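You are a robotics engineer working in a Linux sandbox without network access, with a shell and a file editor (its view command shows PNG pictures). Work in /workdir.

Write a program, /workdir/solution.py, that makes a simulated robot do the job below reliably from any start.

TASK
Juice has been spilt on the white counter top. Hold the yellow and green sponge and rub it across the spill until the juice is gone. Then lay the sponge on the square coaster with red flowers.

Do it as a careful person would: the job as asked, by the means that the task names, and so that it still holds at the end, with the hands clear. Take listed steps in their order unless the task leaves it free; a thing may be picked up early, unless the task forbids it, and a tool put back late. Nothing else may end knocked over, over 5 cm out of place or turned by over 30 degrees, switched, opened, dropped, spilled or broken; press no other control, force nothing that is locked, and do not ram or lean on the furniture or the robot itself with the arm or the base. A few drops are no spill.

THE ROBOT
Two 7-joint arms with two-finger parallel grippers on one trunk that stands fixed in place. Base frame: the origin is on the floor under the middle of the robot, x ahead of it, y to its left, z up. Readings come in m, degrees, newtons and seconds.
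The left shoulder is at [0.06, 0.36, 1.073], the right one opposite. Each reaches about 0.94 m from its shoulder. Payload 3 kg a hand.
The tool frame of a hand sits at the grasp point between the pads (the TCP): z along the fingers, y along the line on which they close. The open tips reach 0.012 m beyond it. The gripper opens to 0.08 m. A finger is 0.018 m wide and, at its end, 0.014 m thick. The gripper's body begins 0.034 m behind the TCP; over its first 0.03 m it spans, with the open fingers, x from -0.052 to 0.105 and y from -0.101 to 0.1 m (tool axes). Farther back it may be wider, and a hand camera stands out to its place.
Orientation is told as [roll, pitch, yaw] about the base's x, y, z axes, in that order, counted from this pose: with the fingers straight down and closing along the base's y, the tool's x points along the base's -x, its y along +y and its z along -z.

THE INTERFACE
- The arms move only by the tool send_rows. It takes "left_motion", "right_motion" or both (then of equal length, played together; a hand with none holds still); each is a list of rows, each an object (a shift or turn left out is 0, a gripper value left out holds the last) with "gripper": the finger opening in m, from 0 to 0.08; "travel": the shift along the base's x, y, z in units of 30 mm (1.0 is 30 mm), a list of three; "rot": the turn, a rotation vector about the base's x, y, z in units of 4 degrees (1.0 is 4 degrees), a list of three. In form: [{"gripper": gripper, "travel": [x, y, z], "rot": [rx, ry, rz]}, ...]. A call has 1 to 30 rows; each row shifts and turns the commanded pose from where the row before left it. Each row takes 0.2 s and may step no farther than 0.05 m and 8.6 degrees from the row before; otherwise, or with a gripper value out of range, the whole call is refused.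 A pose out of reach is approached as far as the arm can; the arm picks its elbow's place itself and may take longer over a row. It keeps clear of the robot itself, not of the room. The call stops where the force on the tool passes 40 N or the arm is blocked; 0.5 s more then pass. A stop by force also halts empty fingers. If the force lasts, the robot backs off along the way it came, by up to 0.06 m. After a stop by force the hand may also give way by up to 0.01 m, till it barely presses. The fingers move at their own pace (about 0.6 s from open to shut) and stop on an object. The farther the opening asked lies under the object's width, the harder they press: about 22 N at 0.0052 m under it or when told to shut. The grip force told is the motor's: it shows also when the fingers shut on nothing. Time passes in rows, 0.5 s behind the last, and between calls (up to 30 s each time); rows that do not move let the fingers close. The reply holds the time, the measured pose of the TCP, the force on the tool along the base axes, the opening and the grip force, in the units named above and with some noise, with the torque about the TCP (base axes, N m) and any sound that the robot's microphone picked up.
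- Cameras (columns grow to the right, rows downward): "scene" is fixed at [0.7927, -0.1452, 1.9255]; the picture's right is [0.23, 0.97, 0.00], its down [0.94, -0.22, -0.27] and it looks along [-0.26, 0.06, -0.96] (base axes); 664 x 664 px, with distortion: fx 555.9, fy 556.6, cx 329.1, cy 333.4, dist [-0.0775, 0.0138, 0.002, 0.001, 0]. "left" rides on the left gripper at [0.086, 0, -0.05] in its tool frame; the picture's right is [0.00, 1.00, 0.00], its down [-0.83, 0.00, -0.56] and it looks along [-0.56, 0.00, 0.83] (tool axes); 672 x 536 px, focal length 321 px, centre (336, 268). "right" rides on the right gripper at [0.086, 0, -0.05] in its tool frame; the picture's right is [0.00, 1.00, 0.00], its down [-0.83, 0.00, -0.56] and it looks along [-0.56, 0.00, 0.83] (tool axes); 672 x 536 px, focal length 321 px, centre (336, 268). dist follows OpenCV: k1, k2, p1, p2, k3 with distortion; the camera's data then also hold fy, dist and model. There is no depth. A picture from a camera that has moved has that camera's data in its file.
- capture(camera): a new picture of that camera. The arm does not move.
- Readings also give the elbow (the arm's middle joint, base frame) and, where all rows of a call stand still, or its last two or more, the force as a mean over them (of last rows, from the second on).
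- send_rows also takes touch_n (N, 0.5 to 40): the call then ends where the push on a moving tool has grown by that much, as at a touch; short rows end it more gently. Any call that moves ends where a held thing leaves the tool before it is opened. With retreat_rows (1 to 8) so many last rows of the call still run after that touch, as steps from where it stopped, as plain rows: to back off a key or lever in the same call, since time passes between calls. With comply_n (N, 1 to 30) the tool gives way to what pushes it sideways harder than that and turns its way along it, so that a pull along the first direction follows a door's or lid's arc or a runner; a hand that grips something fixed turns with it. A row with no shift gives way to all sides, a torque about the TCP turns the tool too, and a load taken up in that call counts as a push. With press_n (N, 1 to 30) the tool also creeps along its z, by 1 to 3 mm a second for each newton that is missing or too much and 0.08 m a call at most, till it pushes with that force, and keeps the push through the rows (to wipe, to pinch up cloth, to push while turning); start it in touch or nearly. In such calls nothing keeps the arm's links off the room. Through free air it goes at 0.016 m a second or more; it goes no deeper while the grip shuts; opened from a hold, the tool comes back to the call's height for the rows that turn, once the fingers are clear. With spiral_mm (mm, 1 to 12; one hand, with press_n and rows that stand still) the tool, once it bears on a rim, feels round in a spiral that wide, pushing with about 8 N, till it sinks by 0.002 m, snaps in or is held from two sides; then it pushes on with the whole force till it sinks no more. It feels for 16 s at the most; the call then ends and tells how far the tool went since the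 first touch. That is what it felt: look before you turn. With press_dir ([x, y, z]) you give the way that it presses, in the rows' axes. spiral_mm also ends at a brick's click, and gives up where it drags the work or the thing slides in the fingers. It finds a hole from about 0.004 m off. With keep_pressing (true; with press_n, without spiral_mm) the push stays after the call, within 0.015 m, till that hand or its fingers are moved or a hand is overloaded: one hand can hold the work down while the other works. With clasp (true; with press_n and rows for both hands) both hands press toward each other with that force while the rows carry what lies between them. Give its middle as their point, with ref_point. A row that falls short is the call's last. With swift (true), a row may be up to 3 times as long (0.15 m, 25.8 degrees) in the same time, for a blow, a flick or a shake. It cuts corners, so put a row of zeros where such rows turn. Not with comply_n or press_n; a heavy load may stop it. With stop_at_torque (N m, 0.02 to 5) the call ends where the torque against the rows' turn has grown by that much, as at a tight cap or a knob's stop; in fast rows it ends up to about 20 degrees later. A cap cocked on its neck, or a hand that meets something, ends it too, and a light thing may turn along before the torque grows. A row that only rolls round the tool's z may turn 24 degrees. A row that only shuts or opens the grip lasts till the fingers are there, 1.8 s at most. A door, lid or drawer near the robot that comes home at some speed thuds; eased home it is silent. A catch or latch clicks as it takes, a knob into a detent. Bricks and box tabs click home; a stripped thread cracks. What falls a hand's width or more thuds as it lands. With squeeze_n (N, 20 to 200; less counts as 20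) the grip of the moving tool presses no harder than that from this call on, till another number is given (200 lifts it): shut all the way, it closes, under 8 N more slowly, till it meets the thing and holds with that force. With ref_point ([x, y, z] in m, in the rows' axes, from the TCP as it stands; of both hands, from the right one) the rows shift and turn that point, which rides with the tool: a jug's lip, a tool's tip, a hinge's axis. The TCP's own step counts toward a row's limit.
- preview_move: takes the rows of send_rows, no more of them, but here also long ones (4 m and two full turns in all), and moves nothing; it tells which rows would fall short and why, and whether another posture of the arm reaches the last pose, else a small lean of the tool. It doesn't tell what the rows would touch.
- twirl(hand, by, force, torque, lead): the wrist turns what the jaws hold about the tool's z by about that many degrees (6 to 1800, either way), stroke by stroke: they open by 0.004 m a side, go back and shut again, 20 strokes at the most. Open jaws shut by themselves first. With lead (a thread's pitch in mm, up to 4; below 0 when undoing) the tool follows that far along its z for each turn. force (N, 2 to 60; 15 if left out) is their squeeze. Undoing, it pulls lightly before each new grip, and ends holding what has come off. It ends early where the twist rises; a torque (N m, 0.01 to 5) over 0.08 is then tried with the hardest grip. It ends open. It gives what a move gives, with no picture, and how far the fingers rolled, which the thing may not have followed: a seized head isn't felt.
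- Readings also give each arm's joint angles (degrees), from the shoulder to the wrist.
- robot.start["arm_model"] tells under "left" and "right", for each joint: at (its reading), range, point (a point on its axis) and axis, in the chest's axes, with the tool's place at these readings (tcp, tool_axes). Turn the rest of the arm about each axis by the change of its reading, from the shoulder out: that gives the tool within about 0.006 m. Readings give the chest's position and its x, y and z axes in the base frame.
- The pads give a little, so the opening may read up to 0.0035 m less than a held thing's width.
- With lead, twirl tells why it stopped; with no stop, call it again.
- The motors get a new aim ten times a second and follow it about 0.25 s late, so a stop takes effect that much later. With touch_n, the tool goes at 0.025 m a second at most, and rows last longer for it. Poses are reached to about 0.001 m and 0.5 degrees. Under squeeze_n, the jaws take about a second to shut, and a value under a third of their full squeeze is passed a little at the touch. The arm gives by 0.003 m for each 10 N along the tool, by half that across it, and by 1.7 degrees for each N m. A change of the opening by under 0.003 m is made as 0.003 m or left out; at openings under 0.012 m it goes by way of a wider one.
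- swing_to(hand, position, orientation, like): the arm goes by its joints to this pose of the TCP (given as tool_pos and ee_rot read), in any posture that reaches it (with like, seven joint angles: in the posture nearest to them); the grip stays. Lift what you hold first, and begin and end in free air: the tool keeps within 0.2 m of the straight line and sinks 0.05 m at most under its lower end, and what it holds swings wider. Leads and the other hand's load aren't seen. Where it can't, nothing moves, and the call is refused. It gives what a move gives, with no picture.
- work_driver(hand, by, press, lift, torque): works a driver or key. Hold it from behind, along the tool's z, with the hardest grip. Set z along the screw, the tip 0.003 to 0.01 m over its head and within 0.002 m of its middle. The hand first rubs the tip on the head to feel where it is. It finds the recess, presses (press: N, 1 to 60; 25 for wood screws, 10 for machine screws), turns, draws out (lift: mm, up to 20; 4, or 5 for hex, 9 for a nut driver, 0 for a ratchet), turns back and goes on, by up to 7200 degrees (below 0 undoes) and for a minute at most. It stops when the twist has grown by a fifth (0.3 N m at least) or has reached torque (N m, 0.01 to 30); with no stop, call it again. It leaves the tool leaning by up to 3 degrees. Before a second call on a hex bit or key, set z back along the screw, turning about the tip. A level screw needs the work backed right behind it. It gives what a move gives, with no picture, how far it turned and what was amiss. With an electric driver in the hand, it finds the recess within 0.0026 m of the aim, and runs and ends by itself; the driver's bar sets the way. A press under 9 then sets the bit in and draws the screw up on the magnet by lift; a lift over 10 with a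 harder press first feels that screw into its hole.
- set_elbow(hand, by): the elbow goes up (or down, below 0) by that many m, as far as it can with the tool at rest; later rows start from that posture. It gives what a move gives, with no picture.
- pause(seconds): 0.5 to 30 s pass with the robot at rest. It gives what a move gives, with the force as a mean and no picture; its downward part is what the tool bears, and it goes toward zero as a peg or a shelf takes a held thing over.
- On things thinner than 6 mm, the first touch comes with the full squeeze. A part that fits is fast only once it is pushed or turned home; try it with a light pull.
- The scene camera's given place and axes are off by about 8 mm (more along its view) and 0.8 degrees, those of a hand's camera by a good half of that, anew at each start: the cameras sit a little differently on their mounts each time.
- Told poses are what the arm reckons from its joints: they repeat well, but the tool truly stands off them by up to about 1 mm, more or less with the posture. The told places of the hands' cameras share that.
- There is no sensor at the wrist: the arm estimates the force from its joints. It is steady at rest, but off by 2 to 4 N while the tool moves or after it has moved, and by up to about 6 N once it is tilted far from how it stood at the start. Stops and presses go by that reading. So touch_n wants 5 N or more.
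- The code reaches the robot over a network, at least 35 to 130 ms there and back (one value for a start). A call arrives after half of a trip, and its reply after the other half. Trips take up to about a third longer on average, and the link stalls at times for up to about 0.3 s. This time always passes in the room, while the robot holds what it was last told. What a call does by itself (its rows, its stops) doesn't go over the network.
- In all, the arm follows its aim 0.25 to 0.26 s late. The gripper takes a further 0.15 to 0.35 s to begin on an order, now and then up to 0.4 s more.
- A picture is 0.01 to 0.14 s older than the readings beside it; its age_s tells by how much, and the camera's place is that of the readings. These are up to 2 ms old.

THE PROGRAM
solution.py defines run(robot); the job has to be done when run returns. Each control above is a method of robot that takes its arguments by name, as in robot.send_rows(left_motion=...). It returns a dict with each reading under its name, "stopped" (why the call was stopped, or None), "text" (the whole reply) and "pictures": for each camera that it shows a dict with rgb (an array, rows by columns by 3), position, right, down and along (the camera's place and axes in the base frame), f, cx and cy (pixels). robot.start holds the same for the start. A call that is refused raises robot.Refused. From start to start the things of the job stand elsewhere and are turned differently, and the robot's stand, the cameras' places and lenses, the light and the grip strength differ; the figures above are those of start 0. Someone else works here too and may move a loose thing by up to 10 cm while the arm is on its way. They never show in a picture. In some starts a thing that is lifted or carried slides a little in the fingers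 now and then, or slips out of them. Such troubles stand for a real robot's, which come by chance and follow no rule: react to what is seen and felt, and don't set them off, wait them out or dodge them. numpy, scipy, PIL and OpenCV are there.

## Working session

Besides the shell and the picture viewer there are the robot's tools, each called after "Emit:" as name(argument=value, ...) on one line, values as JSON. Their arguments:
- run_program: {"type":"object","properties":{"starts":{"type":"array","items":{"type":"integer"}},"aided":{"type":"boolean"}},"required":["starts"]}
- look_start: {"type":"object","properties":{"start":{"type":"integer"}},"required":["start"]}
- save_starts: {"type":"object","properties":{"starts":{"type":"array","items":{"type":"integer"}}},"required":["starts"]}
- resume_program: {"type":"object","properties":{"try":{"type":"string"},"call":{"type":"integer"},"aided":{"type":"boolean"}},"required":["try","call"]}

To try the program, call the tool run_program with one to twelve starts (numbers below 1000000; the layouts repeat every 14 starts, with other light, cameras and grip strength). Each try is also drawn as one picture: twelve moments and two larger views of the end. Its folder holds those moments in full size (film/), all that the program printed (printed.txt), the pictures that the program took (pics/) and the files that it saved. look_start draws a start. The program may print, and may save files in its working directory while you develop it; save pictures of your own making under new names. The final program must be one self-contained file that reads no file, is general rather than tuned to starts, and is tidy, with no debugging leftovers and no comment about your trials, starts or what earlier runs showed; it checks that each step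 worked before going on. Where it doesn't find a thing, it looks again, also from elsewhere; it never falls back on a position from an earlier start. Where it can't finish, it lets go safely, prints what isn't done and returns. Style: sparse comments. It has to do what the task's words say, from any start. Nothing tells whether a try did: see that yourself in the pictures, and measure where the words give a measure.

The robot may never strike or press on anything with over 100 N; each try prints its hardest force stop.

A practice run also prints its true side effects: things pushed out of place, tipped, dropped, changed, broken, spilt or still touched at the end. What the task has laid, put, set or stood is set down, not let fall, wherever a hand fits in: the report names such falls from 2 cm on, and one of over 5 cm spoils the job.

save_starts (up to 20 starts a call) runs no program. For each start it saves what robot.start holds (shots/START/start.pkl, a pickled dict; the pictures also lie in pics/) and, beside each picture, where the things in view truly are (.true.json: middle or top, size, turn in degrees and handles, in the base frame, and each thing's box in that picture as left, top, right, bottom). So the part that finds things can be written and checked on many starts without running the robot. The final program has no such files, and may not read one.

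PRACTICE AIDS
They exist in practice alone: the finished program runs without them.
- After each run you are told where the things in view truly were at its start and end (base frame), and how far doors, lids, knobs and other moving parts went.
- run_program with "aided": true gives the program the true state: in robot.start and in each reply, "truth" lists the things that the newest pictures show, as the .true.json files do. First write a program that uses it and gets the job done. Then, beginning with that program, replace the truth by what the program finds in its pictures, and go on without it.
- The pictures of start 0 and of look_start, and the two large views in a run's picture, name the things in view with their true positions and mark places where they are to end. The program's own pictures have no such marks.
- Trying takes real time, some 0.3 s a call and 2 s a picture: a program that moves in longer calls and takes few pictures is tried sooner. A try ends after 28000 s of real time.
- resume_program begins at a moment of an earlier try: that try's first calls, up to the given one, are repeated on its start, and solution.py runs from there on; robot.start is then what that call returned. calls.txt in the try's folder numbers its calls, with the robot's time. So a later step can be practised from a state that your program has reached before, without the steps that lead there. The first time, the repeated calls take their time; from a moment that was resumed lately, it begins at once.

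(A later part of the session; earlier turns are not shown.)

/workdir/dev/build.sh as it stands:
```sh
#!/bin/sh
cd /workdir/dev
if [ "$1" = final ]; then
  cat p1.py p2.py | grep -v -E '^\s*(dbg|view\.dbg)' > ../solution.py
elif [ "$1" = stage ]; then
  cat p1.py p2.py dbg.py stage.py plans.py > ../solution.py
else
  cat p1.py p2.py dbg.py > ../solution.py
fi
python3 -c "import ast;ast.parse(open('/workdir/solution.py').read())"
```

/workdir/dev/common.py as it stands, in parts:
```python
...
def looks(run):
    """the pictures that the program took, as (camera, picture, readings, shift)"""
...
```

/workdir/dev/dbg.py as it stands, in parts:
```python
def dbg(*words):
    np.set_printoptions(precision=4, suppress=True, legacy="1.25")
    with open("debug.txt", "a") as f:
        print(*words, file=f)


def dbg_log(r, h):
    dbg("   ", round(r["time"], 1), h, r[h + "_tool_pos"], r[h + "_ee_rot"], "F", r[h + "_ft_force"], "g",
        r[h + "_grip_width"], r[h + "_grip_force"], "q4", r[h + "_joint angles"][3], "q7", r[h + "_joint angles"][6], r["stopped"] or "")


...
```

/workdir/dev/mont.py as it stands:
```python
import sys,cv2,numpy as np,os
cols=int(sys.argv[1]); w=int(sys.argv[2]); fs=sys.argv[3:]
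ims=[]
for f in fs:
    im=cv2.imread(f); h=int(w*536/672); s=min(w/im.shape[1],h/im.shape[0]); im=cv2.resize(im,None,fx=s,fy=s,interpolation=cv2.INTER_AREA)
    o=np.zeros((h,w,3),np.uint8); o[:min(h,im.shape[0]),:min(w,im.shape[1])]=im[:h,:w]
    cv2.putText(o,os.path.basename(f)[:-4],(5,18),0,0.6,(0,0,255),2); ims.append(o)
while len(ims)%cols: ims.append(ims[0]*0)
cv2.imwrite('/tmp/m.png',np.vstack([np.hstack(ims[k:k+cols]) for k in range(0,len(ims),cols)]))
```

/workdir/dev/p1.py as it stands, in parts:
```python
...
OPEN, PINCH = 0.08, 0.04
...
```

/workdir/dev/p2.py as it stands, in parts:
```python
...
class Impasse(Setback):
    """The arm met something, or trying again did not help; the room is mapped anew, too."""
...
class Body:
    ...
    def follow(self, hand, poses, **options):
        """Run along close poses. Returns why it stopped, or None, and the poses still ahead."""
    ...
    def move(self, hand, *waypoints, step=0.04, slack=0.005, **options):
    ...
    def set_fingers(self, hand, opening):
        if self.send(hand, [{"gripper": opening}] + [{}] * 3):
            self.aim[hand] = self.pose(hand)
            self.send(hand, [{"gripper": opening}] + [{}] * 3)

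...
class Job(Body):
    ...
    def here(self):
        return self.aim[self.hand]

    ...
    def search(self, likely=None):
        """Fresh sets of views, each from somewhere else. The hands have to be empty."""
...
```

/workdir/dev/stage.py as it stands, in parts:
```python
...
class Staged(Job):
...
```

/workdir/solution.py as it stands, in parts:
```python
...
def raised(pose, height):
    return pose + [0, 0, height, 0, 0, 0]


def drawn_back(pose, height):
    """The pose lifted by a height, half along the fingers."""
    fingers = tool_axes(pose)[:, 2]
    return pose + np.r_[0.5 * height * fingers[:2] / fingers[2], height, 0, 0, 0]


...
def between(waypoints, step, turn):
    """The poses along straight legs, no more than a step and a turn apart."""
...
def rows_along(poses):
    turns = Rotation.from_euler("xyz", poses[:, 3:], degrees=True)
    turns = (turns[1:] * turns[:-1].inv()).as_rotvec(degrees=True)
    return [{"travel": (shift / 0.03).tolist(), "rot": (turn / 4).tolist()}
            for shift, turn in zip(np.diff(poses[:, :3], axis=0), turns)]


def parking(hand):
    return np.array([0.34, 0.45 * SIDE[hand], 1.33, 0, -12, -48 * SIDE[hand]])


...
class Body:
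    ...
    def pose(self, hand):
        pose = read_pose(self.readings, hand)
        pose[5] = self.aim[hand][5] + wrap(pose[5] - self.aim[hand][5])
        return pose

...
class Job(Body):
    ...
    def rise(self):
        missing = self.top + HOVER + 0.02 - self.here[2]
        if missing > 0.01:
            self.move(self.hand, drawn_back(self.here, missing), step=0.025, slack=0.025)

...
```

```bash
cd /workdir/dev; python3 t15.py ../runs/020_* | awk '{print $1,$8,$10}'; cat stage.py | head -120; cat plans.py | head -60
```

```text
020_start14 0.009 0.403
020_start20 0.01 0.402
020_start25 0.004 0.394
020_start28 0.008 0.414
020_start29 0.009 0.408
020_start32 0.011 0.395
020_start34 0.008 0.406
020_start36 0.007 0.411
020_start37 0.009 0.401
020_start41 0.006 0.398
020_start8 0.008 0.404
020_start9 0.01 0.391


# ======== development only: staged troubles
LAYOUTS = np.array([(0.839,-0.344),(0.89,-0.304),(0.743,-0.183),(0.592,-0.119),(0.942,-0.206),(0.8,-0.106),(0.953,-0.254),
                    (0.699,-0.255),(0.767,-0.085),(0.589,0.022),(0.857,0.023),(0.902,-0.302),(0.926,-0.339),(0.88,-0.242)])


def true_thing(r, name):
    t = r.get("truth") or []
    if isinstance(t, dict):
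        t = t.get("things", sum((v.get("things", []) if isinstance(v, dict) else v for v in t.values() if isinstance(v, (list, dict))), []))
    return next((x for x in t if x["name"] == name), None)


class Staged(Job):
    plan = {}

    def once(self, key):
        value = self.plan.pop(key, None)
        if value is not None:
            dbg("STAGE", key, value)
            print("STAGE", key, value)
        return value

    def find_sponge(self):
        sponge = super().find_sponge()
        if (d := self.once("sponge_far")) is not None:
            sponge = sponge._replace(centre=sponge.centre + [*d[:2], 0], yaw=sponge.yaw + d[2])
        return sponge

    def close_on(self, grip, pose):
        if (d := self.once("sponge_late")) is not None:
            pose = pose + np.r_[d[0] * heading(pose[5]) + d[1] * heading(pose[5] + 90), 0, 0, 0, d[2]]
        return super().close_on(grip, pose)

    def lay(self):
        if (d := self.once("coaster_early")) is not None:
            self.coaster = self.coaster._replace(centre=self.coaster.centre + d)
        return super().lay()

    def set_down(self, pose):
        if (d := self.once("coaster_late")) is not None:
            pose = pose + [*d, 0, 0, 0, 0]
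            self.move(self.hand, raised(pose, 0.024))
            self.coaster = self.coaster._replace(centre=self.coaster.centre + d)
        return super().set_down(pose)

    def send(self, hand, rows, **options):
        import inspect
        self.n_sent = getattr(self, "n_sent", 0) + 1
        if self.n_sent > 160:
            raise RuntimeError("too many calls")
        names = [f.function for f in inspect.stack()]
        for key in ("wipe travel", "wipe strokes", "lay travel", "wipe stand_aside"):
            a, b = key.split()
            if self.grip and a in names and len(rows) > 3 and (b in names or b == "strokes" and len(rows) > 12 and "travel" not in names) \
                    and self.once("slip " + key):
                n = len(rows) // 2
                super().send(hand, rows[:n - 1] + [dict(rows[n - 1], gripper=0.075)] + rows[n:n + 1], **options)
                super().send(hand, [dict(rows[-1], gripper=0.075), {}, {}])
                super().send(hand, [{"travel": [0, 0, 0.7]}, {}, {"gripper": PINCH}, {}, {}, {}])
                return f"stopped in row {n + 1} ({hand} hand): the held thing left the tool"
        return super().send(hand, rows, **options)

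    def update_coaster(self, views):
        if "blind_coaster" in self.plan:
            import inspect
            if "find_coaster" in [f.function for f in inspect.stack()]:
                self.plan["blind_coaster"] -= 1
            if self.plan["blind_coaster"] >= 0:
                return [None] * len(views)
            self.once("blind_coaster")
        return super().update_coaster(views)

    def locate_spill(self):
        if "blind_spill" in self.plan:
            self.plan["blind_spill"] -= 1
            if self.plan["blind_spill"] >= 0:
                return False
            self.once("blind_spill")
            self.survey_views = self.survey_views[3:]
        found = super().locate_spill()
        if self.grip and (d := self.once("miss")) is not None:
            self.wet = self.wet + d
        return found

    def prepare(self, place, yaw, roll=0, push=0.0):
        """Put the sponge somewhere else before the job begins."""
        self.survey()
        wet, self.wet = self.wet, None
        real, self.coaster = self.coaster, Coaster(np.array(place, float), 0, 0.001, 1)
        cost = lambda grip: abs(grip.pitch) / 50 + min(c for c, p in options(grip))
        def options(grip):
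            yaws = wrap(yaw, 180) + HALF_TURNS
            poses = grip_pose(grip, place, yaws, self.top)
            return list(zip(self.room.strain(grip.hand, poses), poses))
        self.grip_cost = cost
        self.pick_up()
        del self.grip_cost
        self.coaster = real
        pose = min(options(self.grip), key=lambda o: o[0] + abs(o[1][5] - self.here[5]) / 500)[1]
        self.travel(raised(pose, CARRY))
        if roll:
            back = raised(self.here, 0.08)
            self.move(self.hand, raised(self.here, 0.04))
            self.move(self.hand, self.here + [0, 0, 0, roll, 0, 0], step=0.02)
            self.grip = None
            self.set_fingers(self.hand, OPEN)
            self.move(self.hand, raised(self.here, 0.05), back)
        else:
            on = coaster_distance(np.array(place), *real[:2]) < 0.03
            self.set_down(raised(pose, 0.004 * on))
        if push:
            way = unit(np.array(place) - shoulder(self.hand)[:2])
            self.set_fingers(self.hand, 0.0)
            y = np.degrees(np.arctan2(way[1], way[0])) + 180
            a = grip_pose(Grip(self.hand, 41, 0), np.array(place) - 0.075 * way, y, self.top + 0.002)
            self.travel(raised(a, 0.08)); self.move(self.hand, a)
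            b = a + np.r_[(push + 0.03) * way, 0, 0, 0, 0]
            self.follow(self.hand, between([a, b], 0.008, 8))
PLANS = {
    3: {"blind_coaster": 3},
    9: {"blind_spill": 6},
    1: {"miss": np.array([0.0, -0.07])},
    12: {"coaster_late": np.array([0.03, -0.09]), "miss": np.array([-0.05, -0.03])},
    13: {"slip lay travel": 1, "coaster_early": np.array([-0.06, -0.06])},
}
```

```bash
cd /workdir; cat dev/final_v1.py > solution.py; cat >> solution.py <<'EOF'


def run(robot):
    s = robot.start
    job = Job(robot)
    hand = "right"
    job.aim[hand][5] += 360
    job.top = 0.91
    show = lambda tag: print(tag, job.pose(hand).round(3).tolist(), job.readings["right_joint angles"], job.readings["time"])
    show("laid")
    for name, way in {"half": drawn_back(job.here, 0.2), "up": raised(job.here, 0.2), "lean": drawn_back(job.here, 0.2) + [0, 0, 0, 0, 12, 0]}.items():
        print(name, robot.preview_move(right_motion=rows_along(between([job.here, way], 0.02, 8)))["text"][:200])
    job.rise()
    show("risen")
    home = parking(hand)
    r = robot.swing_to(hand=hand, position=home[:3].tolist(), orientation=home[3:].tolist(), like=[6.5, 3.9, 4.5, 100, 0, 76, 11])
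    job.readings = r
    show("swung")
    print(r["stopped"], r["text"][-400:])
EOF
```

```text
(no output)
```

Emit:
resume_program(try="020_start32", call=53)

```text
start 32: the program ran to its end; ended at 73 s after 5 calls; force stops 0; side effects: none; picture: runs/022_start32/film.png
truly, at the start (base frame, m): sponge middle [0.942, -0.206, 0.926]; floral coaster middle [0.537, 0.06, 0.912], turned -130.0 degrees; tape end middle [0.66, 0.348, 1.016], its own corners [[0.697, 0.336, 1.032], [0.636, 0.381, 1.003], [0.621, 0.361, 1.003], [0.682, 0.316, 1.032]], 100% lying open; tape hub middle [0.709, 0.311, 0.989], turned 54.0 degrees; tape roll middle [0.709, 0.311, 0.988], turned 54.0 degrees; tape dispenser middle [0.704, 0.315, 0.961], turned -36.0 degrees; gumball machine lid middle [0.759, 0.44, 1.107], turned -123.0 degrees; gumball middle [0.738, 0.411, 1.022], turned -45.0 degrees; gumball middle [0.751, 0.404, 1.021], turned -45.0 degrees; gumball middle [0.728, 0.422, 1.021], turned -45.0 degrees; gumball middle [0.767, 0.399, 1.028], turned -45.0 degrees; gumball middle [0.766, 0.415, 1.031], turned -45.0 degrees; gumball middle [0.743, 0.42, 1.011], turned -45.0 degrees; gumball middle [0.769, 0.409, 1.017], turned -45.0 degrees; gumball middle [0.734, 0.432, 1.011], turned -45.0 degrees; gumball middle [0.727, 0.442, 1.02], turned -45.0 degrees
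truly, at the end (base frame, m): sponge middle [0.536, 0.063, 0.931]; floral coaster middle [0.537, 0.06, 0.912], turned -130.0 degrees
truly, parts that move: top left unit drawer slides from 0 (shut) to 475 (open) mm: 0 at the start, 0 to 0 on the way, 0 at the end; tear bar turns from 0 (shut) to 35 (open) degrees: -0.5 at the start, -0.5 to -0.5 on the way, -0.5 at the end; second left unit drawer slides from 0 (shut) to 475 (open) mm: 0 at the start, 0 to 0 on the way, 0 at the end; left cupboard door turns from 0 (shut) to 108 (open) degrees: 0 at the start, 0 to 0 on the way, 0 at the end
laid [0.521, 0.048, 0.938, 0.0, 40.9, 225.1] [18.4, 21.8, 14.1, 116.4, -118.8, -5.6, -74.8] 66.0
half every row is in reach
up every row is in reach
lean every row is in reach
risen [0.492, 0.02, 1.03, -0.1, 41.0, 225.0] [72.6, 11.4, -43.4, 116.8, -129.7, -21.0, -54.8] 67.9
swung [0.34, -0.45, 1.33, 0.1, -12.0, 48.0] [20.2, -51.7, -22.5, 120.9, -9.3, 99.6, -45.8] 73.1
None : [0.3397, -0.4501, 1.3304]
right_ee_rot: [0.1, -12.0, 48.0]
right_ft_force: [2.0, -0.5, -0.2]
right_wrist_torque: [-0.21, 0.14, -0.06]
right_grip_width: 0.0797
right_grip_force: 0.1
right_joint angles: [20.2, -51.7, -22.5, 120.9, -9.3, 99.6, -45.8]
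right_elbow: [-0.118, -0.4589, 1.3289]
chest position: [0.0001, 0.0002, 1.0731]
chest axes: [[1.0, -0.0001, 0.0], [0.0001, 1.0, 0.0], [0.0, 0.0, 1.0]]
```

```bash
cd /workdir/dev; grep -n -A8 "def rise\|def park\|def settle" p2.py; head -14 p1.py; sed -n '/^def run/,$p' stage.py; sed -n '/^def run/,$p' p2.py
```

```text
79:    def settle(self, hand):
80-        """Stand still for a moment. Returns the upward force on the tool."""
81-        self.send(hand, [{}] * 3)
82-        return self.readings[hand + "_ft_force"][2]
83-
84-    def set_fingers(self, hand, opening):
85-        if self.send(hand, [{"gripper": opening}] + [{}] * 3):
86-            self.aim[hand] = self.pose(hand)
87-            self.send(hand, [{"gripper": opening}] + [{}] * 3)
--
159:    def rise(self):
160-        missing = self.top + HOVER + 0.02 - self.here[2]
161-        if missing > 0.01:
162-            self.move(self.hand, drawn_back(self.here, missing), step=0.025, slack=0.025)
163-
164:    def park(self, hand):
165-        if np.abs(self.aim[hand] - parking(hand)).max() > 0.02:
166-            rise = np.clip(parking(hand)[2] - 0.16 - self.aim[hand][2], 0.01, 0.15)
167-            self.move(hand, drawn_back(self.aim[hand], rise), parking(hand), step=0.045, slack=0.01)
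168-
169-    def use(self, hand):
170-        if hand != self.hand:
171-            self.park(self.hand)
172-            self.hand = hand
"""Wipe the juice off the counter with the sponge, then lay the sponge on the coaster.

A pose is [x, y, z, roll, pitch, yaw] of a TCP (m, degrees), with the yaw not wrapped.
"""
import re
from collections import Counter, namedtuple

import cv2
import numpy as np
from scipy import ndimage
from scipy.optimize import least_squares
from scipy.spatial.transform import Rotation

SPONGE = np.array([0.090, 0.060, 0.032])
def run(robot):
    job = Staged(robot)
    t = true_thing(robot.start, "sponge")
    if t is None:
        for hand in SIDE:
            job.park(hand)
        t = true_thing(robot.capture(camera="scene"), "sponge")
    layout = int(np.argmin(np.linalg.norm(LAYOUTS - t["centre"][:2], axis=1)))
    job.plan = dict(PLANS.get(layout, {}))
    try:
        if (d := job.once("prepare")) is not None:
            job.prepare(*d)
        job.work()
        job.withdraw()
    except Exception as error:
        print(__import__("traceback").format_exc())
    print(f"Not done: {' and '.join(job.undone())}." if job.undone() else "Done.", "unused:", job.plan)


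def run(robot):
    job = Job(robot)
    for part in (job.work, job.withdraw):
        try:
            part()
        except Exception as error:
            print(f"Broke off: {error!r}")
            dbg(__import__("traceback").format_exc())
    print(f"Not done: {' and '.join(job.undone())}." if job.undone() else "Done.")
```

```bash
cd /workdir/dev; python3 - <<'EOF'
s=open('p2.py').read()
old_rise='''            self.move(self.hand, drawn_back(self.here, missing), step=0.025, slack=0.025)

    def park(self, hand):
        if np.abs(self.aim[hand] - parking(hand)).max() > 0.02:
            rise = np.clip(parking(hand)[2] - 0.16 - self.aim[hand][2], 0.01, 0.15)
            self.move(hand, drawn_back(self.aim[hand], rise), parking(hand), step=0.045, slack=0.01)
'''
new_rise='''            self.move(self.hand, drawn_back(self.here, missing), step=0.025, slack=0.025)
        if self.bent_back(self.hand):
            self.park(self.hand)

    def park(self, hand):
        start, home = self.aim[hand], parking(hand)
        if np.abs(start - home).max() < 0.02:
            return
        route = [drawn_back(start, np.clip(home[2] - 0.16 - start[2], 0.01, 0.15)), home]
        if self.bent_back(hand):
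            # Leaning further spares the wrist while the hand gains height for the swing.
            above = route.pop(0)
            above[4] = min(1.35 * above[4], 60)
            if stopped := self.follow(hand, between([start, above], 0.03, 8))[0] or self.swing(hand, home):
                raise Impasse(stopped)
        self.move(hand, *route, step=0.045, slack=0.01)
'''
assert old_rise in s
s=s.replace(old_rise,new_rise)
old='''    def settle(self, hand):
'''
new='''    def bent_back(self, hand):
        """Whether the wrist is bent past straight, the way in which its joint soon ends."""
        return self.readings[hand + "_joint angles"][5] < 0

    def swing(self, hand, pose):
        """Go to a pose by the joints, if there is a way, into a posture like the first one."""
        stopped = None
        with suppress(self.robot.Refused):
            self.readings = self.robot.swing_to(hand=hand, position=pose[:3].tolist(), orientation=pose[3:].tolist(),
                                                like=list(self.robot.start[hand + "_joint angles"]))
            self.aim[hand], stopped = pose, self.readings["stopped"]
        self.aim[hand] = self.pose(hand)
        dbg("SWING", hand, self.aim[hand], self.readings[hand + "_joint angles"], stopped)
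        return stopped

    def settle(self, hand):
'''
assert s.count(old)==1
s=s.replace(old,new)
open('p2.py','w').write(s)
s=open('p1.py').read()
s=s.replace("from collections import Counter, namedtuple\n","from collections import Counter, namedtuple\nfrom contextlib import suppress\n")
open('p1.py','w').write(s)
s=open('dbg.py').read()
s=s.replace('''"q4", r[h + "_joint angles"][3], "q7", r[h + "_joint angles"][6]''','''"q", r[h + "_joint angles"]''')
open('dbg.py','w').write(s)
EOF
sh build.sh; cd ..; cat >> solution.py <<'EOF'


def run(robot):
    job = Job(robot)
    robot.start["right_joint angles"], real = [6.5, 3.9, 4.5, 100, 0, 76, 11], robot.start["right_joint angles"]
    job.readings = dict(robot.start, **{"right_joint angles": real})
    job.aim["right"][5] += 360
    job.top = 0.91
    job.rise()
    print(open("debug.txt").read())
EOF
```

```text
(no output)
```

Emit:
resume_program(try="020_start32", call=53)

```text
start 32: the program ran to its end; ended at 75 s after 4 calls; force stops 0; side effects: none; picture: runs/023_start32/film.png
truly, at the start (base frame, m): sponge middle [0.942, -0.206, 0.926]; floral coaster middle [0.537, 0.06, 0.912], turned -130.0 degrees; tape end middle [0.66, 0.348, 1.016], its own corners [[0.697, 0.336, 1.032], [0.636, 0.381, 1.003], [0.621, 0.361, 1.003], [0.682, 0.316, 1.032]], 100% lying open; tape hub middle [0.709, 0.311, 0.989], turned 54.0 degrees; tape roll middle [0.709, 0.311, 0.988], turned 54.0 degrees; tape dispenser middle [0.704, 0.315, 0.961], turned -36.0 degrees; gumball machine lid middle [0.759, 0.44, 1.107], turned -123.0 degrees; gumball middle [0.738, 0.411, 1.022], turned -45.0 degrees; gumball middle [0.751, 0.404, 1.021], turned -45.0 degrees; gumball middle [0.728,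 0.422, 1.021], turned -45.0 degrees; gumball middle [0.767, 0.399, 1.028], turned -45.0 degrees; gumball middle [0.766, 0.415, 1.031], turned -45.0 degrees; gumball middle [0.743, 0.42, 1.011], turned -45.0 degrees; gumball middle [0.769, 0.409, 1.017], turned -45.0 degrees; gumball middle [0.734, 0.432, 1.011], turned -45.0 degrees; gumball middle [0.727, 0.442, 1.02], turned -45.0 degrees
truly, at the end (base frame, m): sponge middle [0.536, 0.063, 0.931]; floral coaster middle [0.537, 0.06, 0.912], turned -130.0 degrees
    67.6 right [0.493, 0.0194, 1.0299] [-0.1, 41.0, -135.0] F [-1.0, -0.9, 0.5] g 0.0797 0.1 q [73.0, 11.4, -44.0, 116.9, -129.3, -21.1, -55.2] 
    69.6 right [0.4504, -0.0234, 1.1696] [0.1, 55.1, -134.9] F [-1.5, 0.2, -0.9] g 0.0797 0.1 q [50.7, -13.9, -14.0, 122.0, -164.5, -17.5, -22.2] 
SWING right [  0.34    -0.4503   1.3304   0.     -11.8     48.    ] [20.2, -51.7, -22.4, 120.9, -9.4, 99.6, -45.8] None
    74.7 right [0.3402, -0.4502, 1.3293] [0.0, -12.3, 48.0] F [0.3, -0.9, 2.0] g 0.0797 0.0 q [20.2, -52.0, -22.6, 121.2, -9.3, 99.2, -45.8]
```

```bash
cd /workdir/dev; cat > plans.py <<'EOF'
PLANS = {
    4: {"coaster_late": np.array([0.04, -0.04])},
    6: {"slip lay travel": 1, "force_swing": 2},
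    11: {"slip wipe strokes": 1, "force_swing": 2},
    12: {"slip wipe stand_aside": 1, "force_swing": 2},
    13: {"force_swing": 2},
}


def _set_fingers(self, hand, opening):
    Job.set_fingers(self, hand, opening)
    if opening == OPEN and abs(self.here[4]) > 15 and self.plan.get("force_swing", 0) > 0:
        self.plan["force_swing"] -= 1
        self.forced = True


def _swing(self, hand, pose):
    print("SWING", hand, "forced" if getattr(self, "forced", False) else "real", self.readings[hand + "_joint angles"])
    self.forced = False
    return Job.swing(self, hand, pose)


Staged.set_fingers, Staged.swing = _set_fingers, _swing
Staged.bent_back = lambda self, hand: Job.bent_back(self, hand) or getattr(self, "forced", False) and hand == self.hand
EOF
sh build.sh stage
```

```text
(no output)
```

Emit:
run_program(starts=[32,20,25,1412,41], aided=true)

```text
start 32: the program ran to its end; ended at 117 s after 100 calls; force stops 0; side effects: none; picture: runs/024_start32/film.png
truly, at the start (base frame, m): sponge middle [0.942, -0.206, 0.926]; floral coaster middle [0.537, 0.06, 0.912], turned -130.0 degrees; tape end middle [0.66, 0.348, 1.016], its own corners [[0.697, 0.336, 1.032], [0.636, 0.381, 1.003], [0.621, 0.361, 1.003], [0.682, 0.316, 1.032]], 100% lying open; tape hub middle [0.709, 0.311, 0.989], turned 54.0 degrees; tape roll middle [0.709, 0.311, 0.988], turned 54.0 degrees; tape dispenser middle [0.704, 0.315, 0.961], turned -36.0 degrees; gumball machine lid middle [0.759, 0.44, 1.107], turned -123.0 degrees; gumball middle [0.738, 0.411, 1.022], turned -45.0 degrees; gumball middle [0.751, 0.404, 1.021], turned -45.0 degrees; gumball middle [0.728, 0.422, 1.021], turned -45.0 degrees; gumball middle [0.767, 0.399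, 1.028], turned -45.0 degrees; gumball middle [0.766, 0.415, 1.031], turned -45.0 degrees; gumball middle [0.743, 0.42, 1.011], turned -45.0 degrees; gumball middle [0.769, 0.409, 1.017], turned -45.0 degrees; gumball middle [0.734, 0.432, 1.011], turned -45.0 degrees; gumball middle [0.727, 0.442, 1.02], turned -45.0 degrees
truly, at the end (base frame, m): sponge middle [0.535, 0.063, 0.931]; floral coaster middle [0.537, 0.06, 0.912], turned -130.0 degrees
truly, parts that move: top left unit drawer slides from 0 (shut) to 475 (open) mm: 0 at the start, 0 to 0 on the way, 0 at the end; tear bar turns from 0 (shut) to 35 (open) degrees: -0.5 at the start, -0.5 to -0.5 on the way, -0.5 at the end
STAGE coaster_late [ 0.04 -0.04]
SWING right real [45.2, -12.3, -22.6, 124.7, -133.4, -20.9, -61.3]
Setback: the sponge lies 0.054 m off the coaster's middle
Done. unused: {}

start 20: the program ran to its end; ended at 110 s after 88 calls; force stops 0; side effects: none; picture: runs/024_start20/film.png
truly, at the start (base frame, m): sponge middle [0.953, -0.254, 0.926]; floral coaster middle [0.533, 0.152, 0.912], turned -166.0 degrees; tape end middle [0.66, 0.348, 1.016], its own corners [[0.697, 0.336, 1.032], [0.636, 0.381, 1.003], [0.621, 0.361, 1.003], [0.682, 0.316, 1.032]], 100% lying open; tape hub middle [0.709, 0.311, 0.989], turned 54.0 degrees; tape roll middle [0.709, 0.311, 0.988], turned 54.0 degrees; tape dispenser middle [0.704, 0.315, 0.961], turned -36.0 degrees; gumball middle [0.738, 0.411, 1.022], turned -45.0 degrees; gumball middle [0.728, 0.422, 1.021], turned -45.0 degrees; gumball middle [0.751, 0.404, 1.021], turned -45.0 degrees; gumball middle [0.767, 0.399, 1.028], turned -45.0 degrees; gumball middle [0.743, 0.42, 1.011], turned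 -45.0 degrees; gumball middle [0.734, 0.432, 1.011], turned -45.0 degrees; gumball middle [0.727, 0.442, 1.02], turned -45.0 degrees; gumball machine lid middle [0.759, 0.44, 1.107], turned -123.0 degrees; gumball middle [0.766, 0.415, 1.031], turned -45.0 degrees; gumball middle [0.738, 0.443, 1.029], turned -45.0 degrees
truly, at the end (base frame, m): sponge middle [0.535, 0.154, 0.931]; floral coaster middle [0.533, 0.152, 0.912], turned -166.0 degrees
truly, parts that move: top left unit drawer slides from 0 (shut) to 475 (open) mm: 0 at the start, 0 to 0 on the way, 0 at the end; tear bar turns from 0 (shut) to 35 (open) degrees: -0.5 at the start, -0.5 to -0.5 on the way, -0.5 at the end; second left unit drawer slides from 0 (shut) to 475 (open) mm: 0 at the start, 0 to 0 on the way, 0 at the end; gumball machine crank turns from 0 (shut) to 360 (open) degrees: -0 at the start, -0 to -0 on the way, -0 at the end
STAGE slip lay travel 1
Setback: stopped in row 3 (right hand): the held thing left the tool
SWING right forced [88.2, -12.0, -35.9, 127.4, -75.8, 40.2, -86.8]
Done. unused: {'force_swing': 1}

start 25: the program ran to its end; ended at 118 s after 107 calls; force stops 0; side effects: coaster was pushed out of place; picture: runs/024_start25/film.png
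truly, at the start (base frame, m): sponge middle [0.902, -0.303, 0.926]; floral coaster middle [0.503, 0.071, 0.912], turned -85.0 degrees; tape end middle [0.589, 0.277, 1.016], its own corners [[0.627, 0.265, 1.032], [0.566, 0.31, 1.003], [0.551, 0.29, 1.003], [0.612, 0.245, 1.032]], 100% lying open; tape hub middle [0.639, 0.24, 0.989], turned 54.0 degrees; tape roll middle [0.639, 0.24, 0.988], turned 54.0 degrees; gumball machine lid middle [0.688, 0.369, 1.107], turned -123.0 degrees; gumball middle [0.697, 0.328, 1.028], turned -45.0 degrees; gumball middle [0.667, 0.34, 1.022], turned -45.0 degrees; gumball middle [0.681, 0.333, 1.021], turned -45.0 degrees; tape dispenser middle [0.633, 0.244, 0.961], turned -36.0 degrees; gumball middle [0.657, 0.351, 1.021], turned -45.0 degrees; gumball middle [0.695, 0.344, 1.031], turned -45.0 degrees; gumball middle [0.71, 0.336, 1.027], turned -45.0 degrees; gumball middle [0.699, 0.338, 1.017], turned -45.0 degrees; gumball middle [0.672, 0.349, 1.011], turned -45.0 degrees; first stirring spring middle [0.688, 0.355, 1.024], turned to -0.0 degrees (shut 0.0, open 100.0)
truly, at the end (base frame, m): sponge middle [0.464, 0.132, 0.931]; floral coaster middle [0.465, 0.128, 0.912], turned -63.0 degrees; gumball machine lid middle [0.688, 0.369, 1.107], turned -123.0 degrees; tape end middle [0.589, 0.277, 1.016], its own corners [[0.627, 0.265, 1.032], [0.566, 0.31, 1.003], [0.551, 0.29, 1.003], [0.612, 0.245, 1.032]], 100% lying open; gumball middle [0.652, 0.384, 1.026], turned -45.0 degrees; gumball middle [0.661, 0.396, 1.025], turned -45.0 degrees; gumball middle [0.671, 0.392, 1.035], turned -45.0 degrees; gumball middle [0.656, 0.371, 1.02], turned -45.0 degrees
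truly, parts that move: first stirring spring turns from 0 (shut) to 100 (open) degrees: -0 at the start, -0 to -0 on the way, -0 at the end; top left unit drawer slides from 0 (shut) to 475 (open) mm: 0 at the start, 0 to 0 on the way, 0 at the end; tear bar turns from 0 (shut) to 35 (open) degrees: -0.4 at the start, -0.4 to -0.4 on the way, -0.4 at the end; second left unit drawer slides from 0 (shut) to 475 (open) mm: 0 at the start, 0 to 0 on the way, 0 at the end; gumball machine crank turns from 0 (shut) to 360 (open) degrees: -0 at the start, -0 to -0 on the way, -0 at the end
STAGE slip wipe strokes 1
SWING right forced [19.0, -27.6, 34.8, 141.3, -48.5, 29.0, -97.2]
Setback: the sponge lies 0.074 m off the coaster's middle
Done. unused: {'force_swing': 1}

start 1412: the program ran to its end; ended at 131 s after 108 calls; force stops 0; side effects: none; picture: runs/024_start1412/film.png
truly, at the start (base frame, m): sponge middle [0.926, -0.339, 0.926]; floral coaster middle [0.605, 0.145, 0.912], turned 22.0 degrees; tape end middle [0.66, 0.277, 1.016], its own corners [[0.697, 0.265, 1.032], [0.636, 0.31, 1.003], [0.621, 0.29, 1.003], [0.682, 0.245, 1.032]], 100% lying open; tape hub middle [0.709, 0.241, 0.989], turned 54.0 degrees; tape roll middle [0.709, 0.241, 0.988], turned 54.0 degrees; tape dispenser middle [0.704, 0.245, 0.961], turned -36.0 degrees; gumball middle [0.738, 0.34, 1.022], turned -45.0 degrees; gumball middle [0.751, 0.334, 1.021], turned -45.0 degrees; gumball middle [0.767, 0.329, 1.028], turned -45.0 degrees; gumball machine lid middle [0.759, 0.369, 1.107], turned -123.0 degrees; gumball middle [0.728, 0.351, 1.021], turned -45.0 degrees; gumball middle [0.766, 0.344, 1.031], turned -45.0 degrees; gumball middle [0.743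, 0.35, 1.011], turned -45.0 degrees; gumball middle [0.757, 0.344, 1.011], turned -45.0 degrees; gumball middle [0.769, 0.339, 1.017], turned -45.0 degrees; gumball middle [0.781, 0.336, 1.027], turned -45.0 degrees
truly, at the end (base frame, m): sponge middle [0.605, 0.147, 0.931]; floral coaster middle [0.605, 0.145, 0.912], turned 22.0 degrees
truly, parts that move: top left unit drawer slides from 0 (shut) to 475 (open) mm: 0 at the start, 0 to 0 on the way, 0 at the end; tear bar turns from 0 (shut) to 35 (open) degrees: -0.4 at the start, -0.4 to -0.4 on the way, -0.4 at the end; second left unit drawer slides from 0 (shut) to 475 (open) mm: 0 at the start, 0 to 0 on the way, 0 at the end
STAGE slip wipe stand_aside 1
Setback: stopped in row 4 (right hand): the held thing left the tool
SWING right forced [29.8, -11.3, -3.4, 132.0, -70.5, 14.8, -101.0]
Done. unused: {'force_swing': 1}

start 41: the program ran to its end; ended at 124 s after 97 calls; force stops 0; side effects: none; picture: runs/024_start41/film.png
truly, at the start (base frame, m): sponge middle [0.88, -0.241, 0.926]; floral coaster middle [0.879, 0.08, 0.912], turned 11.0 degrees; tape end middle [0.66, 0.277, 1.016], its own corners [[0.697, 0.265, 1.032], [0.636, 0.31, 1.003], [0.621, 0.29, 1.003], [0.682, 0.245, 1.032]], 100% lying open; tape hub middle [0.709, 0.241, 0.989], turned 54.0 degrees; tape roll middle [0.709, 0.241, 0.988], turned 54.0 degrees; gumball machine lid middle [0.759, 0.369, 1.107], turned -123.0 degrees; gumball middle [0.738, 0.34, 1.022], turned -45.0 degrees; gumball middle [0.728, 0.351, 1.021], turned -45.0 degrees; tape dispenser middle [0.704, 0.245, 0.961], turned -36.0 degrees; gumball middle [0.751, 0.334, 1.021], turned -45.0 degrees; gumball middle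 [0.767, 0.329, 1.028], turned -45.0 degrees; gumball middle [0.766, 0.344, 1.031], turned -45.0 degrees; gumball middle [0.727, 0.372, 1.02], turned -45.0 degrees; gumball middle [0.738, 0.372, 1.029], turned -45.0 degrees; gumball middle [0.722, 0.384, 1.026], turned -45.0 degrees; gumball middle [0.734, 0.361, 1.011], turned -45.0 degrees
truly, at the end (base frame, m): sponge middle [0.878, 0.079, 0.931]; floral coaster middle [0.879, 0.08, 0.912], turned 11.0 degrees
truly, parts that move: top left unit drawer slides from 0 (shut) to 475 (open) mm: 0 at the start, 0 to 0 on the way, 0 at the end; tear bar turns from 0 (shut) to 35 (open) degrees: -0.4 at the start, -0.4 to -0.4 on the way, -0.4 at the end; gumball machine crank turns from 0 (shut) to 360 (open) degrees: -0 at the start, -0 to -0 on the way, -0 at the end
SWING right forced [42.3, 16.4, -18.9, 92.0, 10.1, 47.0, -9.7]
SWING left forced [21.6, 26.0, 2.7, 80.9, -30.8, 40.6, -133.4]
Done. unused: {'force_swing': 0}
```

```bash
cd /workdir; cp dev/final_v1.py solution.py; cut -c1-210 runs/024_start25/debug.txt | awk 'NR>18' | head -75
```

```text
    21.3 right [0.8906, -0.2871, 0.9333] [0.3, 41.0, 126.7] F [0.7, -2.6, 1.4] g 0.08 0.0 q [1.7, 57.9, 17.3, 57.8, -61.7, 60.3, -87.5] 
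    23.1 right [0.89, -0.2862, 0.9334] [0.2, 41.0, 126.7] F [1.4, -1.9, 2.1] g 0.0416 6.3 q [1.7, 57.8, 17.2, 58.0, -61.7, 60.3, -87.4] 
  look 8 ['right']
  overlap 0.89
    24.4 right [0.8896, -0.286, 0.9611] [0.3, 41.0, 126.7] F [1.6, -1.5, 0.1] g 0.0413 6.2 q [1.6, 55.7, 17.7, 58.0, -60.5, 61.8, -89.1] 
  look 9 ['right']
  overlap 0.85
  spill 0.9103802565267618 [ 0.6856 -0.0183] [('scene', 1018), ('left', 990), ('scene', 1005), ('right', 912), ('left', 807)]
  look 10 ['scene', 'right', 'left']
  coaster [('scene', [0.501, 0.073], 0.0141, [0.93, 0.13, 1.0]), ('right', None, None, [0.0, 0.0, 0.0]), ('left', [0.502, 0.078], 0.0116, [0.5, 0.05, 1.0])]
  route 0 [3.3 6.4 8.7 6.3 6.3]
    31.8 right [0.6808, 0.0275, 0.9604] [0.4, 41.1, -169.7] F [0.5, -2.0, 1.7] g 0.0413 6.0 q [3.5, 33.3, 31.2, 102.9, -80.4, 26.3, -96.8] 
  look 13 ['right']
  overlap 0.85
    33.2 right [0.6805, 0.0277, 0.9388] [0.3, 41.0, -169.8] F [-0.1, 0.4, 2.0] g 0.0413 6.7 q [4.8, 35.3, 29.6, 102.3, -83.7, 25.6, -93.6] 
    34.4 right [0.6804, 0.0279, 0.939] [0.3, 41.0, -169.8] F [0.1, 0.5, 1.9] g 0.0413 6.1 q [4.8, 35.3, 29.6, 102.3, -83.6, 25.6, -93.6] 
    35.5 right [0.6805, 0.0286, 0.9312] [0.3, 41.2, -169.7] F [0.1, -0.2, 5.4] g 0.0419 6.9 q [5.4, 36.0, 29.0, 101.9, -85.1, 25.3, -92.2] 
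    36.7 right [0.6805, 0.0286, 0.9309] [0.3, 41.2, -169.7] F [0.1, -0.3, 5.0] g 0.0419 6.9 q [5.4, 36.1, 29.0, 101.9, -85.1, 25.4, -92.2] 
STAGE slip wipe strokes 1
    41.0 right [0.6377, 0.0202, 0.9287] [-0.1, 41.3, -170.1] F [-0.2, -0.4, 1.7] g 0.0746 0.1 q [5.0, 30.4, 29.2, 110.2, -89.9, 24.3, -84.0] 
    42.2 right [0.6481, 0.0223, 0.9288] [-0.1, 41.3, -170.1] F [0.2, 1.4, 2.0] g 0.0746 0.1 q [5.1, 31.8, 29.1, 108.3, -89.0, 24.5, -85.7] 
    45.0 right [0.6481, 0.0225, 0.9504] [-0.1, 41.3, -170.0] F [-0.2, 0.0, 4.8] g 0.041 3.2 q [4.1, 29.5, 30.2, 109.0, -84.9, 24.6, -89.5] 
  look 14 ['right']
time: 45.0
left_tool_pos: [0.34, 0.4495, 1.3302]
left_ee_rot: [-0.1, -12.2, -47.8]
left_ft_force: [0.2, 1.1, 0.0]
left_mean force: [0.18, 0.99, -0.05]
left_wrist_torque: [-0.1, 0.07, 0.04]
left_grip_width: 0.08
left_grip_force: 0.0
left_joint angles: [14.0, -50.0, -20.0, 121.2, -6.2, 98.8, -49.4]
le 
    46.3 right [0.6481, 0.0225, 0.9505] [-0.1, 41.3, -170.0] F [-0.3, -0.1, 4.7] g 0.041 3.7 q [4.1, 29.5, 30.2, 109.0, -84.9, 24.6, -89.5] 
    52.9 right [0.6818, 0.0243, 0.9335] [0.7, 40.8, -169.9] F [1.5, -7.1, 14.1] g 0.0413 5.9 q [4.5, 35.8, 29.8, 102.1, -84.2, 26.2, -93.3] 
    54.1 right [0.6809, 0.0279, 0.9607] [0.2, 40.5, -169.9] F [0.7, 0.8, -0.3] g 0.04 2.9 q [3.1, 33.4, 31.8, 102.8, -79.3, 26.6, -97.8] 
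  look 15 ['right']
  overlap 0.69
  route 0 [3. 6. 6. 6. 6.]
    55.1 right [0.665, 0.0152, 0.9608] [0.1, 40.6, -169.9] F [-0.4, 0.7, 1.3] g 0.04 3.3 q [2.1, 30.1, 31.4, 107.3, -80.7, 24.8, -95.2] stopped in row 1 (right hand): the held thing left the tool; the commanded
  look 16 ['right']
time: 55.1
left_tool_pos: [0.3403, 0.4497, 1.3301]
left_ee_rot: [-0.1, -12.2, -47.8]
left_ft_force: [0.8, -0.8, -0.1]
left_wrist_torque: [0.07, 0.2, -0.07]
left_grip_width: 0.08
left_grip_force: 0.1
left_joint angles: [14.0, -50.0, -20.0, 121.2, -6.2, 98.8, -49.4]
left_elbow: [-0.12, 0.4341, 1.336]
 
    56.4 right [0.665, 0.0152, 0.9608] [0.2, 40.5, -169.9] F [-1.4, 0.0, 0.9] g 0.04 2.7 q [2.1, 30.1, 31.4, 107.2, -80.7, 24.8, -95.3] 
    58.4 right [0.5445, -0.0921, 0.9609] [-0.1, 41.1, -170.2] F [1.0, -0.3, 2.0] g 0.04 2.9 q [-4.2, 6.0, 28.0, 135.6, -98.2, 11.2, -73.1] 
  look 17 ['right']
  overlap 0.66
  look 18 ['scene', 'right', 'left']
  coaster [('scene', [0.502, 0.072], 0.0141, [0.93, 0.13, 1.0]), ('right', [0.507, 0.066], 0.0087, [0.31, 0.01, 0.2]), ('left', [0.502, 0.078], 0.011, [0.53, 0.07, 1.0])]
  residue [('scene', 0, 1.0), ('right', 0, 0.86), ('left', 0, 1.0)]
  route 0 [3. 6. 6. 6.]
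    62.2 right [0.5136, -0.0119, 0.9615] [0.1, 41.0, -170.1] F [1.2, -0.1, 0.0] g 0.04 2.8 q [2.7, 8.3, 33.1, 133.5, -88.4, 20.1, -74.8] 
  look 21 ['right']
  overlap 0.66
  look 22 ['scene', 'right', 'left']
  coaster [('scene', [0.501, 0.073], 0.0176, [0.48, 0.1, 1.0]), ('right', [0.505, 0.067], 0.0041, [0.42, 0.12, 0.75]), ('left', [0.502, 0.078], 0.0107, [0.55, 0.08, 1.0])]
  route 0 [3. 6. 6. 6.]
    65.8 right [0.4835, 0.0649, 0.9619] [0.1, 41.0, -170.1] F [-1.2, -0.4, 3.1] g 0.04 3.0 q [9.6, 13.3, 37.3, 128.1, -83.0, 29.6, -74.4] 
  look 25 ['right']
  overlap 0.67
  look 26 ['scene', 'right', 'left']
  coaster [('scene', None, None, [0.0, 0.06, 0.85]), ('right', None, None, [0.14, 0.09, 0.31]), ('left', None, None, [0.15, 0.09, 0.72])]
    69.0 right [0.4835, 0.0653, 0.962] [0.0, 41.0, -170.1] F [-0.2, 1.2, 2.7] g 0.04 3.2 q [9.5, 13.3, 37.2, 128.1, -83.1, 29.5, -74.3] 
    70.0 right [0.4836, 0.0649, 0.9503] [-0.1, 41.1, -170.2] F [1.6, 1.6, 4.9] g 0.0403 3.3 q [10.1, 14.8, 36.6, 127.8, -85.8, 29.8, -71.9] 
    71.4 right [0.483, 0.0657, 0.9403] [-0.2, 41.2, -170.2] F [1.1, -1.3, 11.0] g 0.0406 4.6 q [10.7, 16.3, 36.2, 127.5, -88.3, 30.3, -69.7] 
    73.7 right [0.4827, 0.0658, 0.9405] [-0.3, 41.3, -170.3] F [0.3, 0.3, 2.4] g 0.0797 0.0 q [10.8, 16.2, 36.1, 127.5, -88.6, 30.2, -69.4] 
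    75.3 right [0.4426, 0.0581, 1.0303] [0.2, 41.0, -169.9] F [-0.1, 0.0, 1.7] g 0.0797 0.1 q [9.2, -2.7, 39.6, 135.4, -62.1, 26.3, -88.3] 
```

View /workdir/runs/024_start25/film.png

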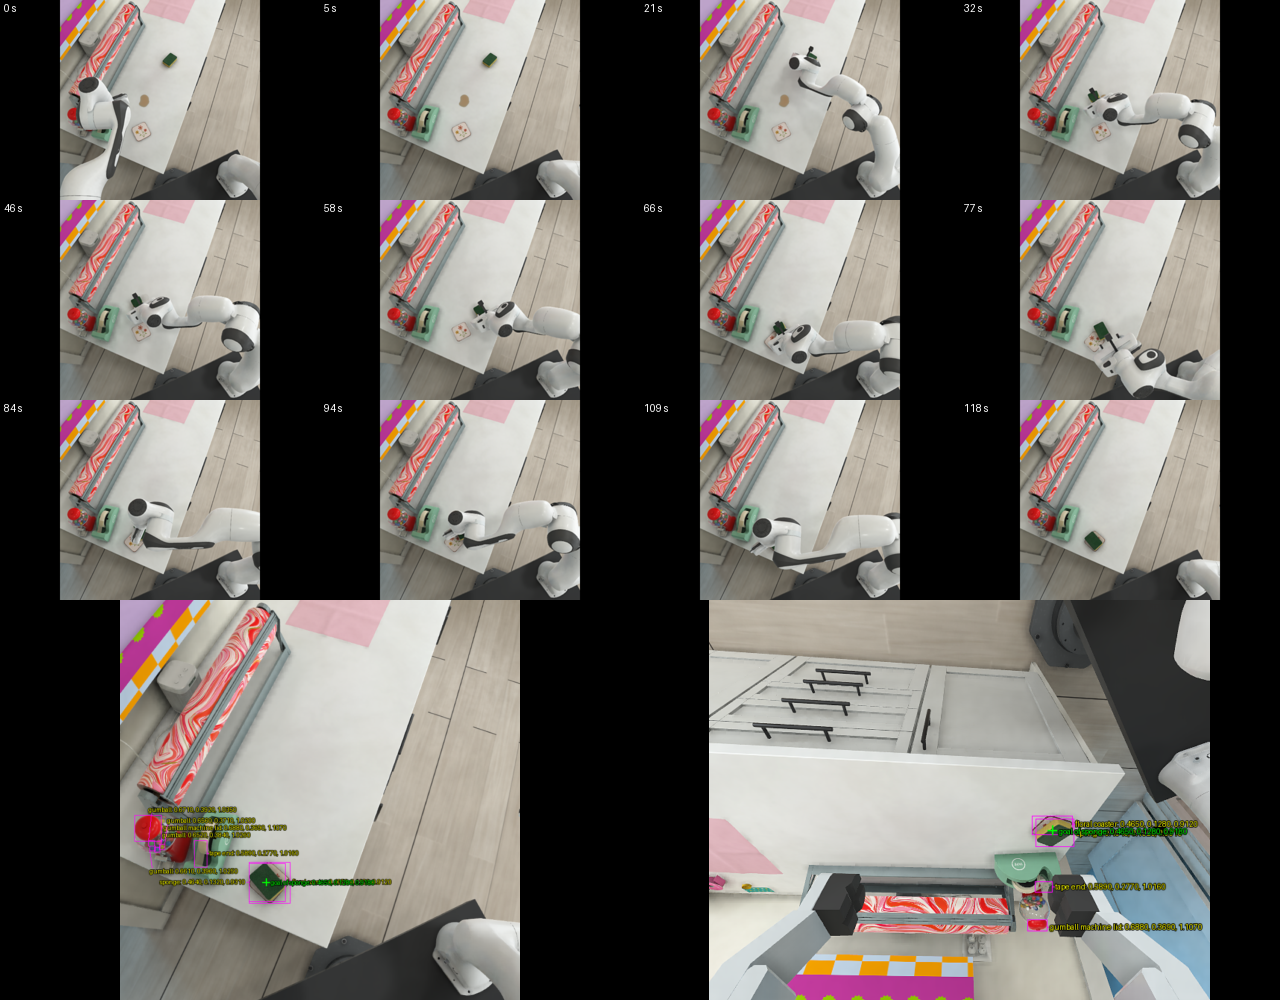

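```bash
cd /workdir; python3 - <<'EOF'
import glob,re,numpy as np,sys
sys.path.insert(0,'dev')
for f in sorted(glob.glob('runs/*/debug.txt')):
    t=open(f).read(); run=f.split('/')[1]
    if int(run[:3])<8: continue
    ov=[];F=None
    for l in t.splitlines():
        m=re.search(r' g (\S+) (\S+) q',l)
        if m: F=float(m[2])
        m=re.match(r'\s+overlap (\S+)',l)
        if m: ov.append((float(m[1]),F))
    if ov:
        a=np.array(ov); print(run,'S' if 'STAGE' in t else ' ','ov',a[:,0].min(),np.median(a[:,0]).round(2),'F',a[:,1].min(),a[:,1].max(), end=' | ' )
        if a[:,0].min()<0.78: print(a[:,0].tolist(),end='')
        print()
EOF
cd dev; python3 - <<'EOF'
from common import *
import subprocess
L=looks('024_start25')
print([L[i]['path'] if 0 else L[i][1]['path'] for i in (13,21,25)])
subprocess.run(['python3','mont.py','3','440']+[L[i][1]['path'] for i in (13,21,25)])
EOF
```

```text
009_start106   ov 0.81 0.82 F 6.0 6.5 | 
009_start107   ov 0.73 0.77 F 5.6 7.1 | [0.92, 0.8, 0.77, 0.73, 0.77, 0.79, 0.76]
009_start111   ov 0.8 0.86 F 5.6 6.7 | 
009_start112   ov 0.82 0.83 F 5.7 6.7 | 
009_start115   ov 0.86 0.87 F 5.8 6.9 | 
009_start118   ov 0.82 0.84 F 4.9 6.4 | 
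009_start124   ov 0.86 0.87 F 5.2 6.3 | 
010_start1001   ov 0.87 0.89 F 6.2 7.3 | 
010_start123   ov 0.82 0.83 F 4.8 6.1 | 
010_start2002   ov 0.82 0.84 F 5.9 6.6 | 
010_start3004   ov 0.9 0.9 F 6.6 7.4 | 
010_start4013   ov 0.77 0.82 F 5.6 6.5 | [0.91, 0.84, 0.83, 0.79, 0.77, 0.8, 0.82]
010_start5555   ov 0.79 0.8 F 4.4 5.7 | 
010_start60606   ov 0.77 0.81 F 6.0 6.9 | [0.92, 0.83, 0.81, 0.82, 0.77, 0.79, 0.81]
010_start77777   ov 0.86 0.87 F 6.2 7.3 | 
011_start14 S ov 0.76 0.81 F 2.9 7.5 | [0.87, 0.84, 0.83, 0.78, 0.81, 0.86, 0.78, 0.76, 0.77]
011_start16 S ov 0.92 0.93 F 7.1 8.1 | 
011_start17 S ov 0.56 0.88 F 3.5 7.4 | [0.92, 0.86, 0.85, 0.56, 0.9, 0.86, 0.9, 0.89, 0.86, 0.89, 0.88]
011_start19 S ov 0.81 0.85 F 6.1 7.2 | 
011_start21 S ov 0.61 0.81 F 6.2 7.3 | [0.61, 0.85, 0.81, 0.81, 0.78, 0.86, 0.81, 0.8, 0.81, 0.84, 0.82, 0.83]
011_start22 S ov 0.82 0.85 F 7.1 7.5 | 
012_start18 S ov 0.78 0.79 F 3.8 4.5 | 
012_start24 S ov 0.87 0.88 F 6.1 6.8 | 
012_start30 S ov 0.78 0.81 F 6.3 7.0 | 
012_start33 S ov 0.77 0.84 F 6.3 7.3 | [0.92, 0.85, 0.85, 0.84, 0.88, 0.81, 0.79, 0.83, 0.81, 0.77]
012_start35 S ov 0.89 0.9 F 6.6 7.1 | 
013_start35 S ov 0.88 0.88 F 6.9 7.5 | 
014_start18 S ov 0.88 0.89 F 6.0 7.0 | 
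014_start30 S ov 0.74 0.8 F 6.3 7.1 | [0.94, 0.88, 0.83, 0.86, 0.8, 0.8, 0.78, 0.74, 0.76, 0.77]
014_start35 S ov 0.84 0.92 F 6.4 7.2 | 
015_start18   ov 0.87 0.88 F 5.6 7.2 | 
016_start15 S ov 0.93 0.93 F 5.8 6.6 | 
016_start23 S ov 0.85 0.85 F 4.0 5.8 | 
016_start26 S ov 0.85 0.88 F 5.7 8.0 | 
016_start27 S ov 0.86 0.88 F 6.1 7.3 | 
016_start31 S ov 0.92 0.95 F 6.6 7.2 | 
024_start1412 S ov 0.86 0.93 F 5.0 6.9 | 
024_start20 S ov 0.89 0.94 F 5.9 7.1 | 
024_start25 S ov 0.66 0.85 F 2.8 7.4 | [0.89, 0.85, 0.85, 0.69, 0.66, 0.66, 0.67, 0.95, 0.92, 0.93]
024_start32 S ov 0.88 0.89 F 5.6 7.1 | 
024_start41   ov 0.76 0.86 F 6.3 7.3 | [0.9, 0.82, 0.8, 0.76, 0.8, 0.76, 0.96, 0.94, 0.93, 0.94]
['/workdir/runs/024_start25/pics/030_right.png', '/workdir/runs/024_start25/pics/058_right.png', '/workdir/runs/024_start25/pics/064_right.png']
```

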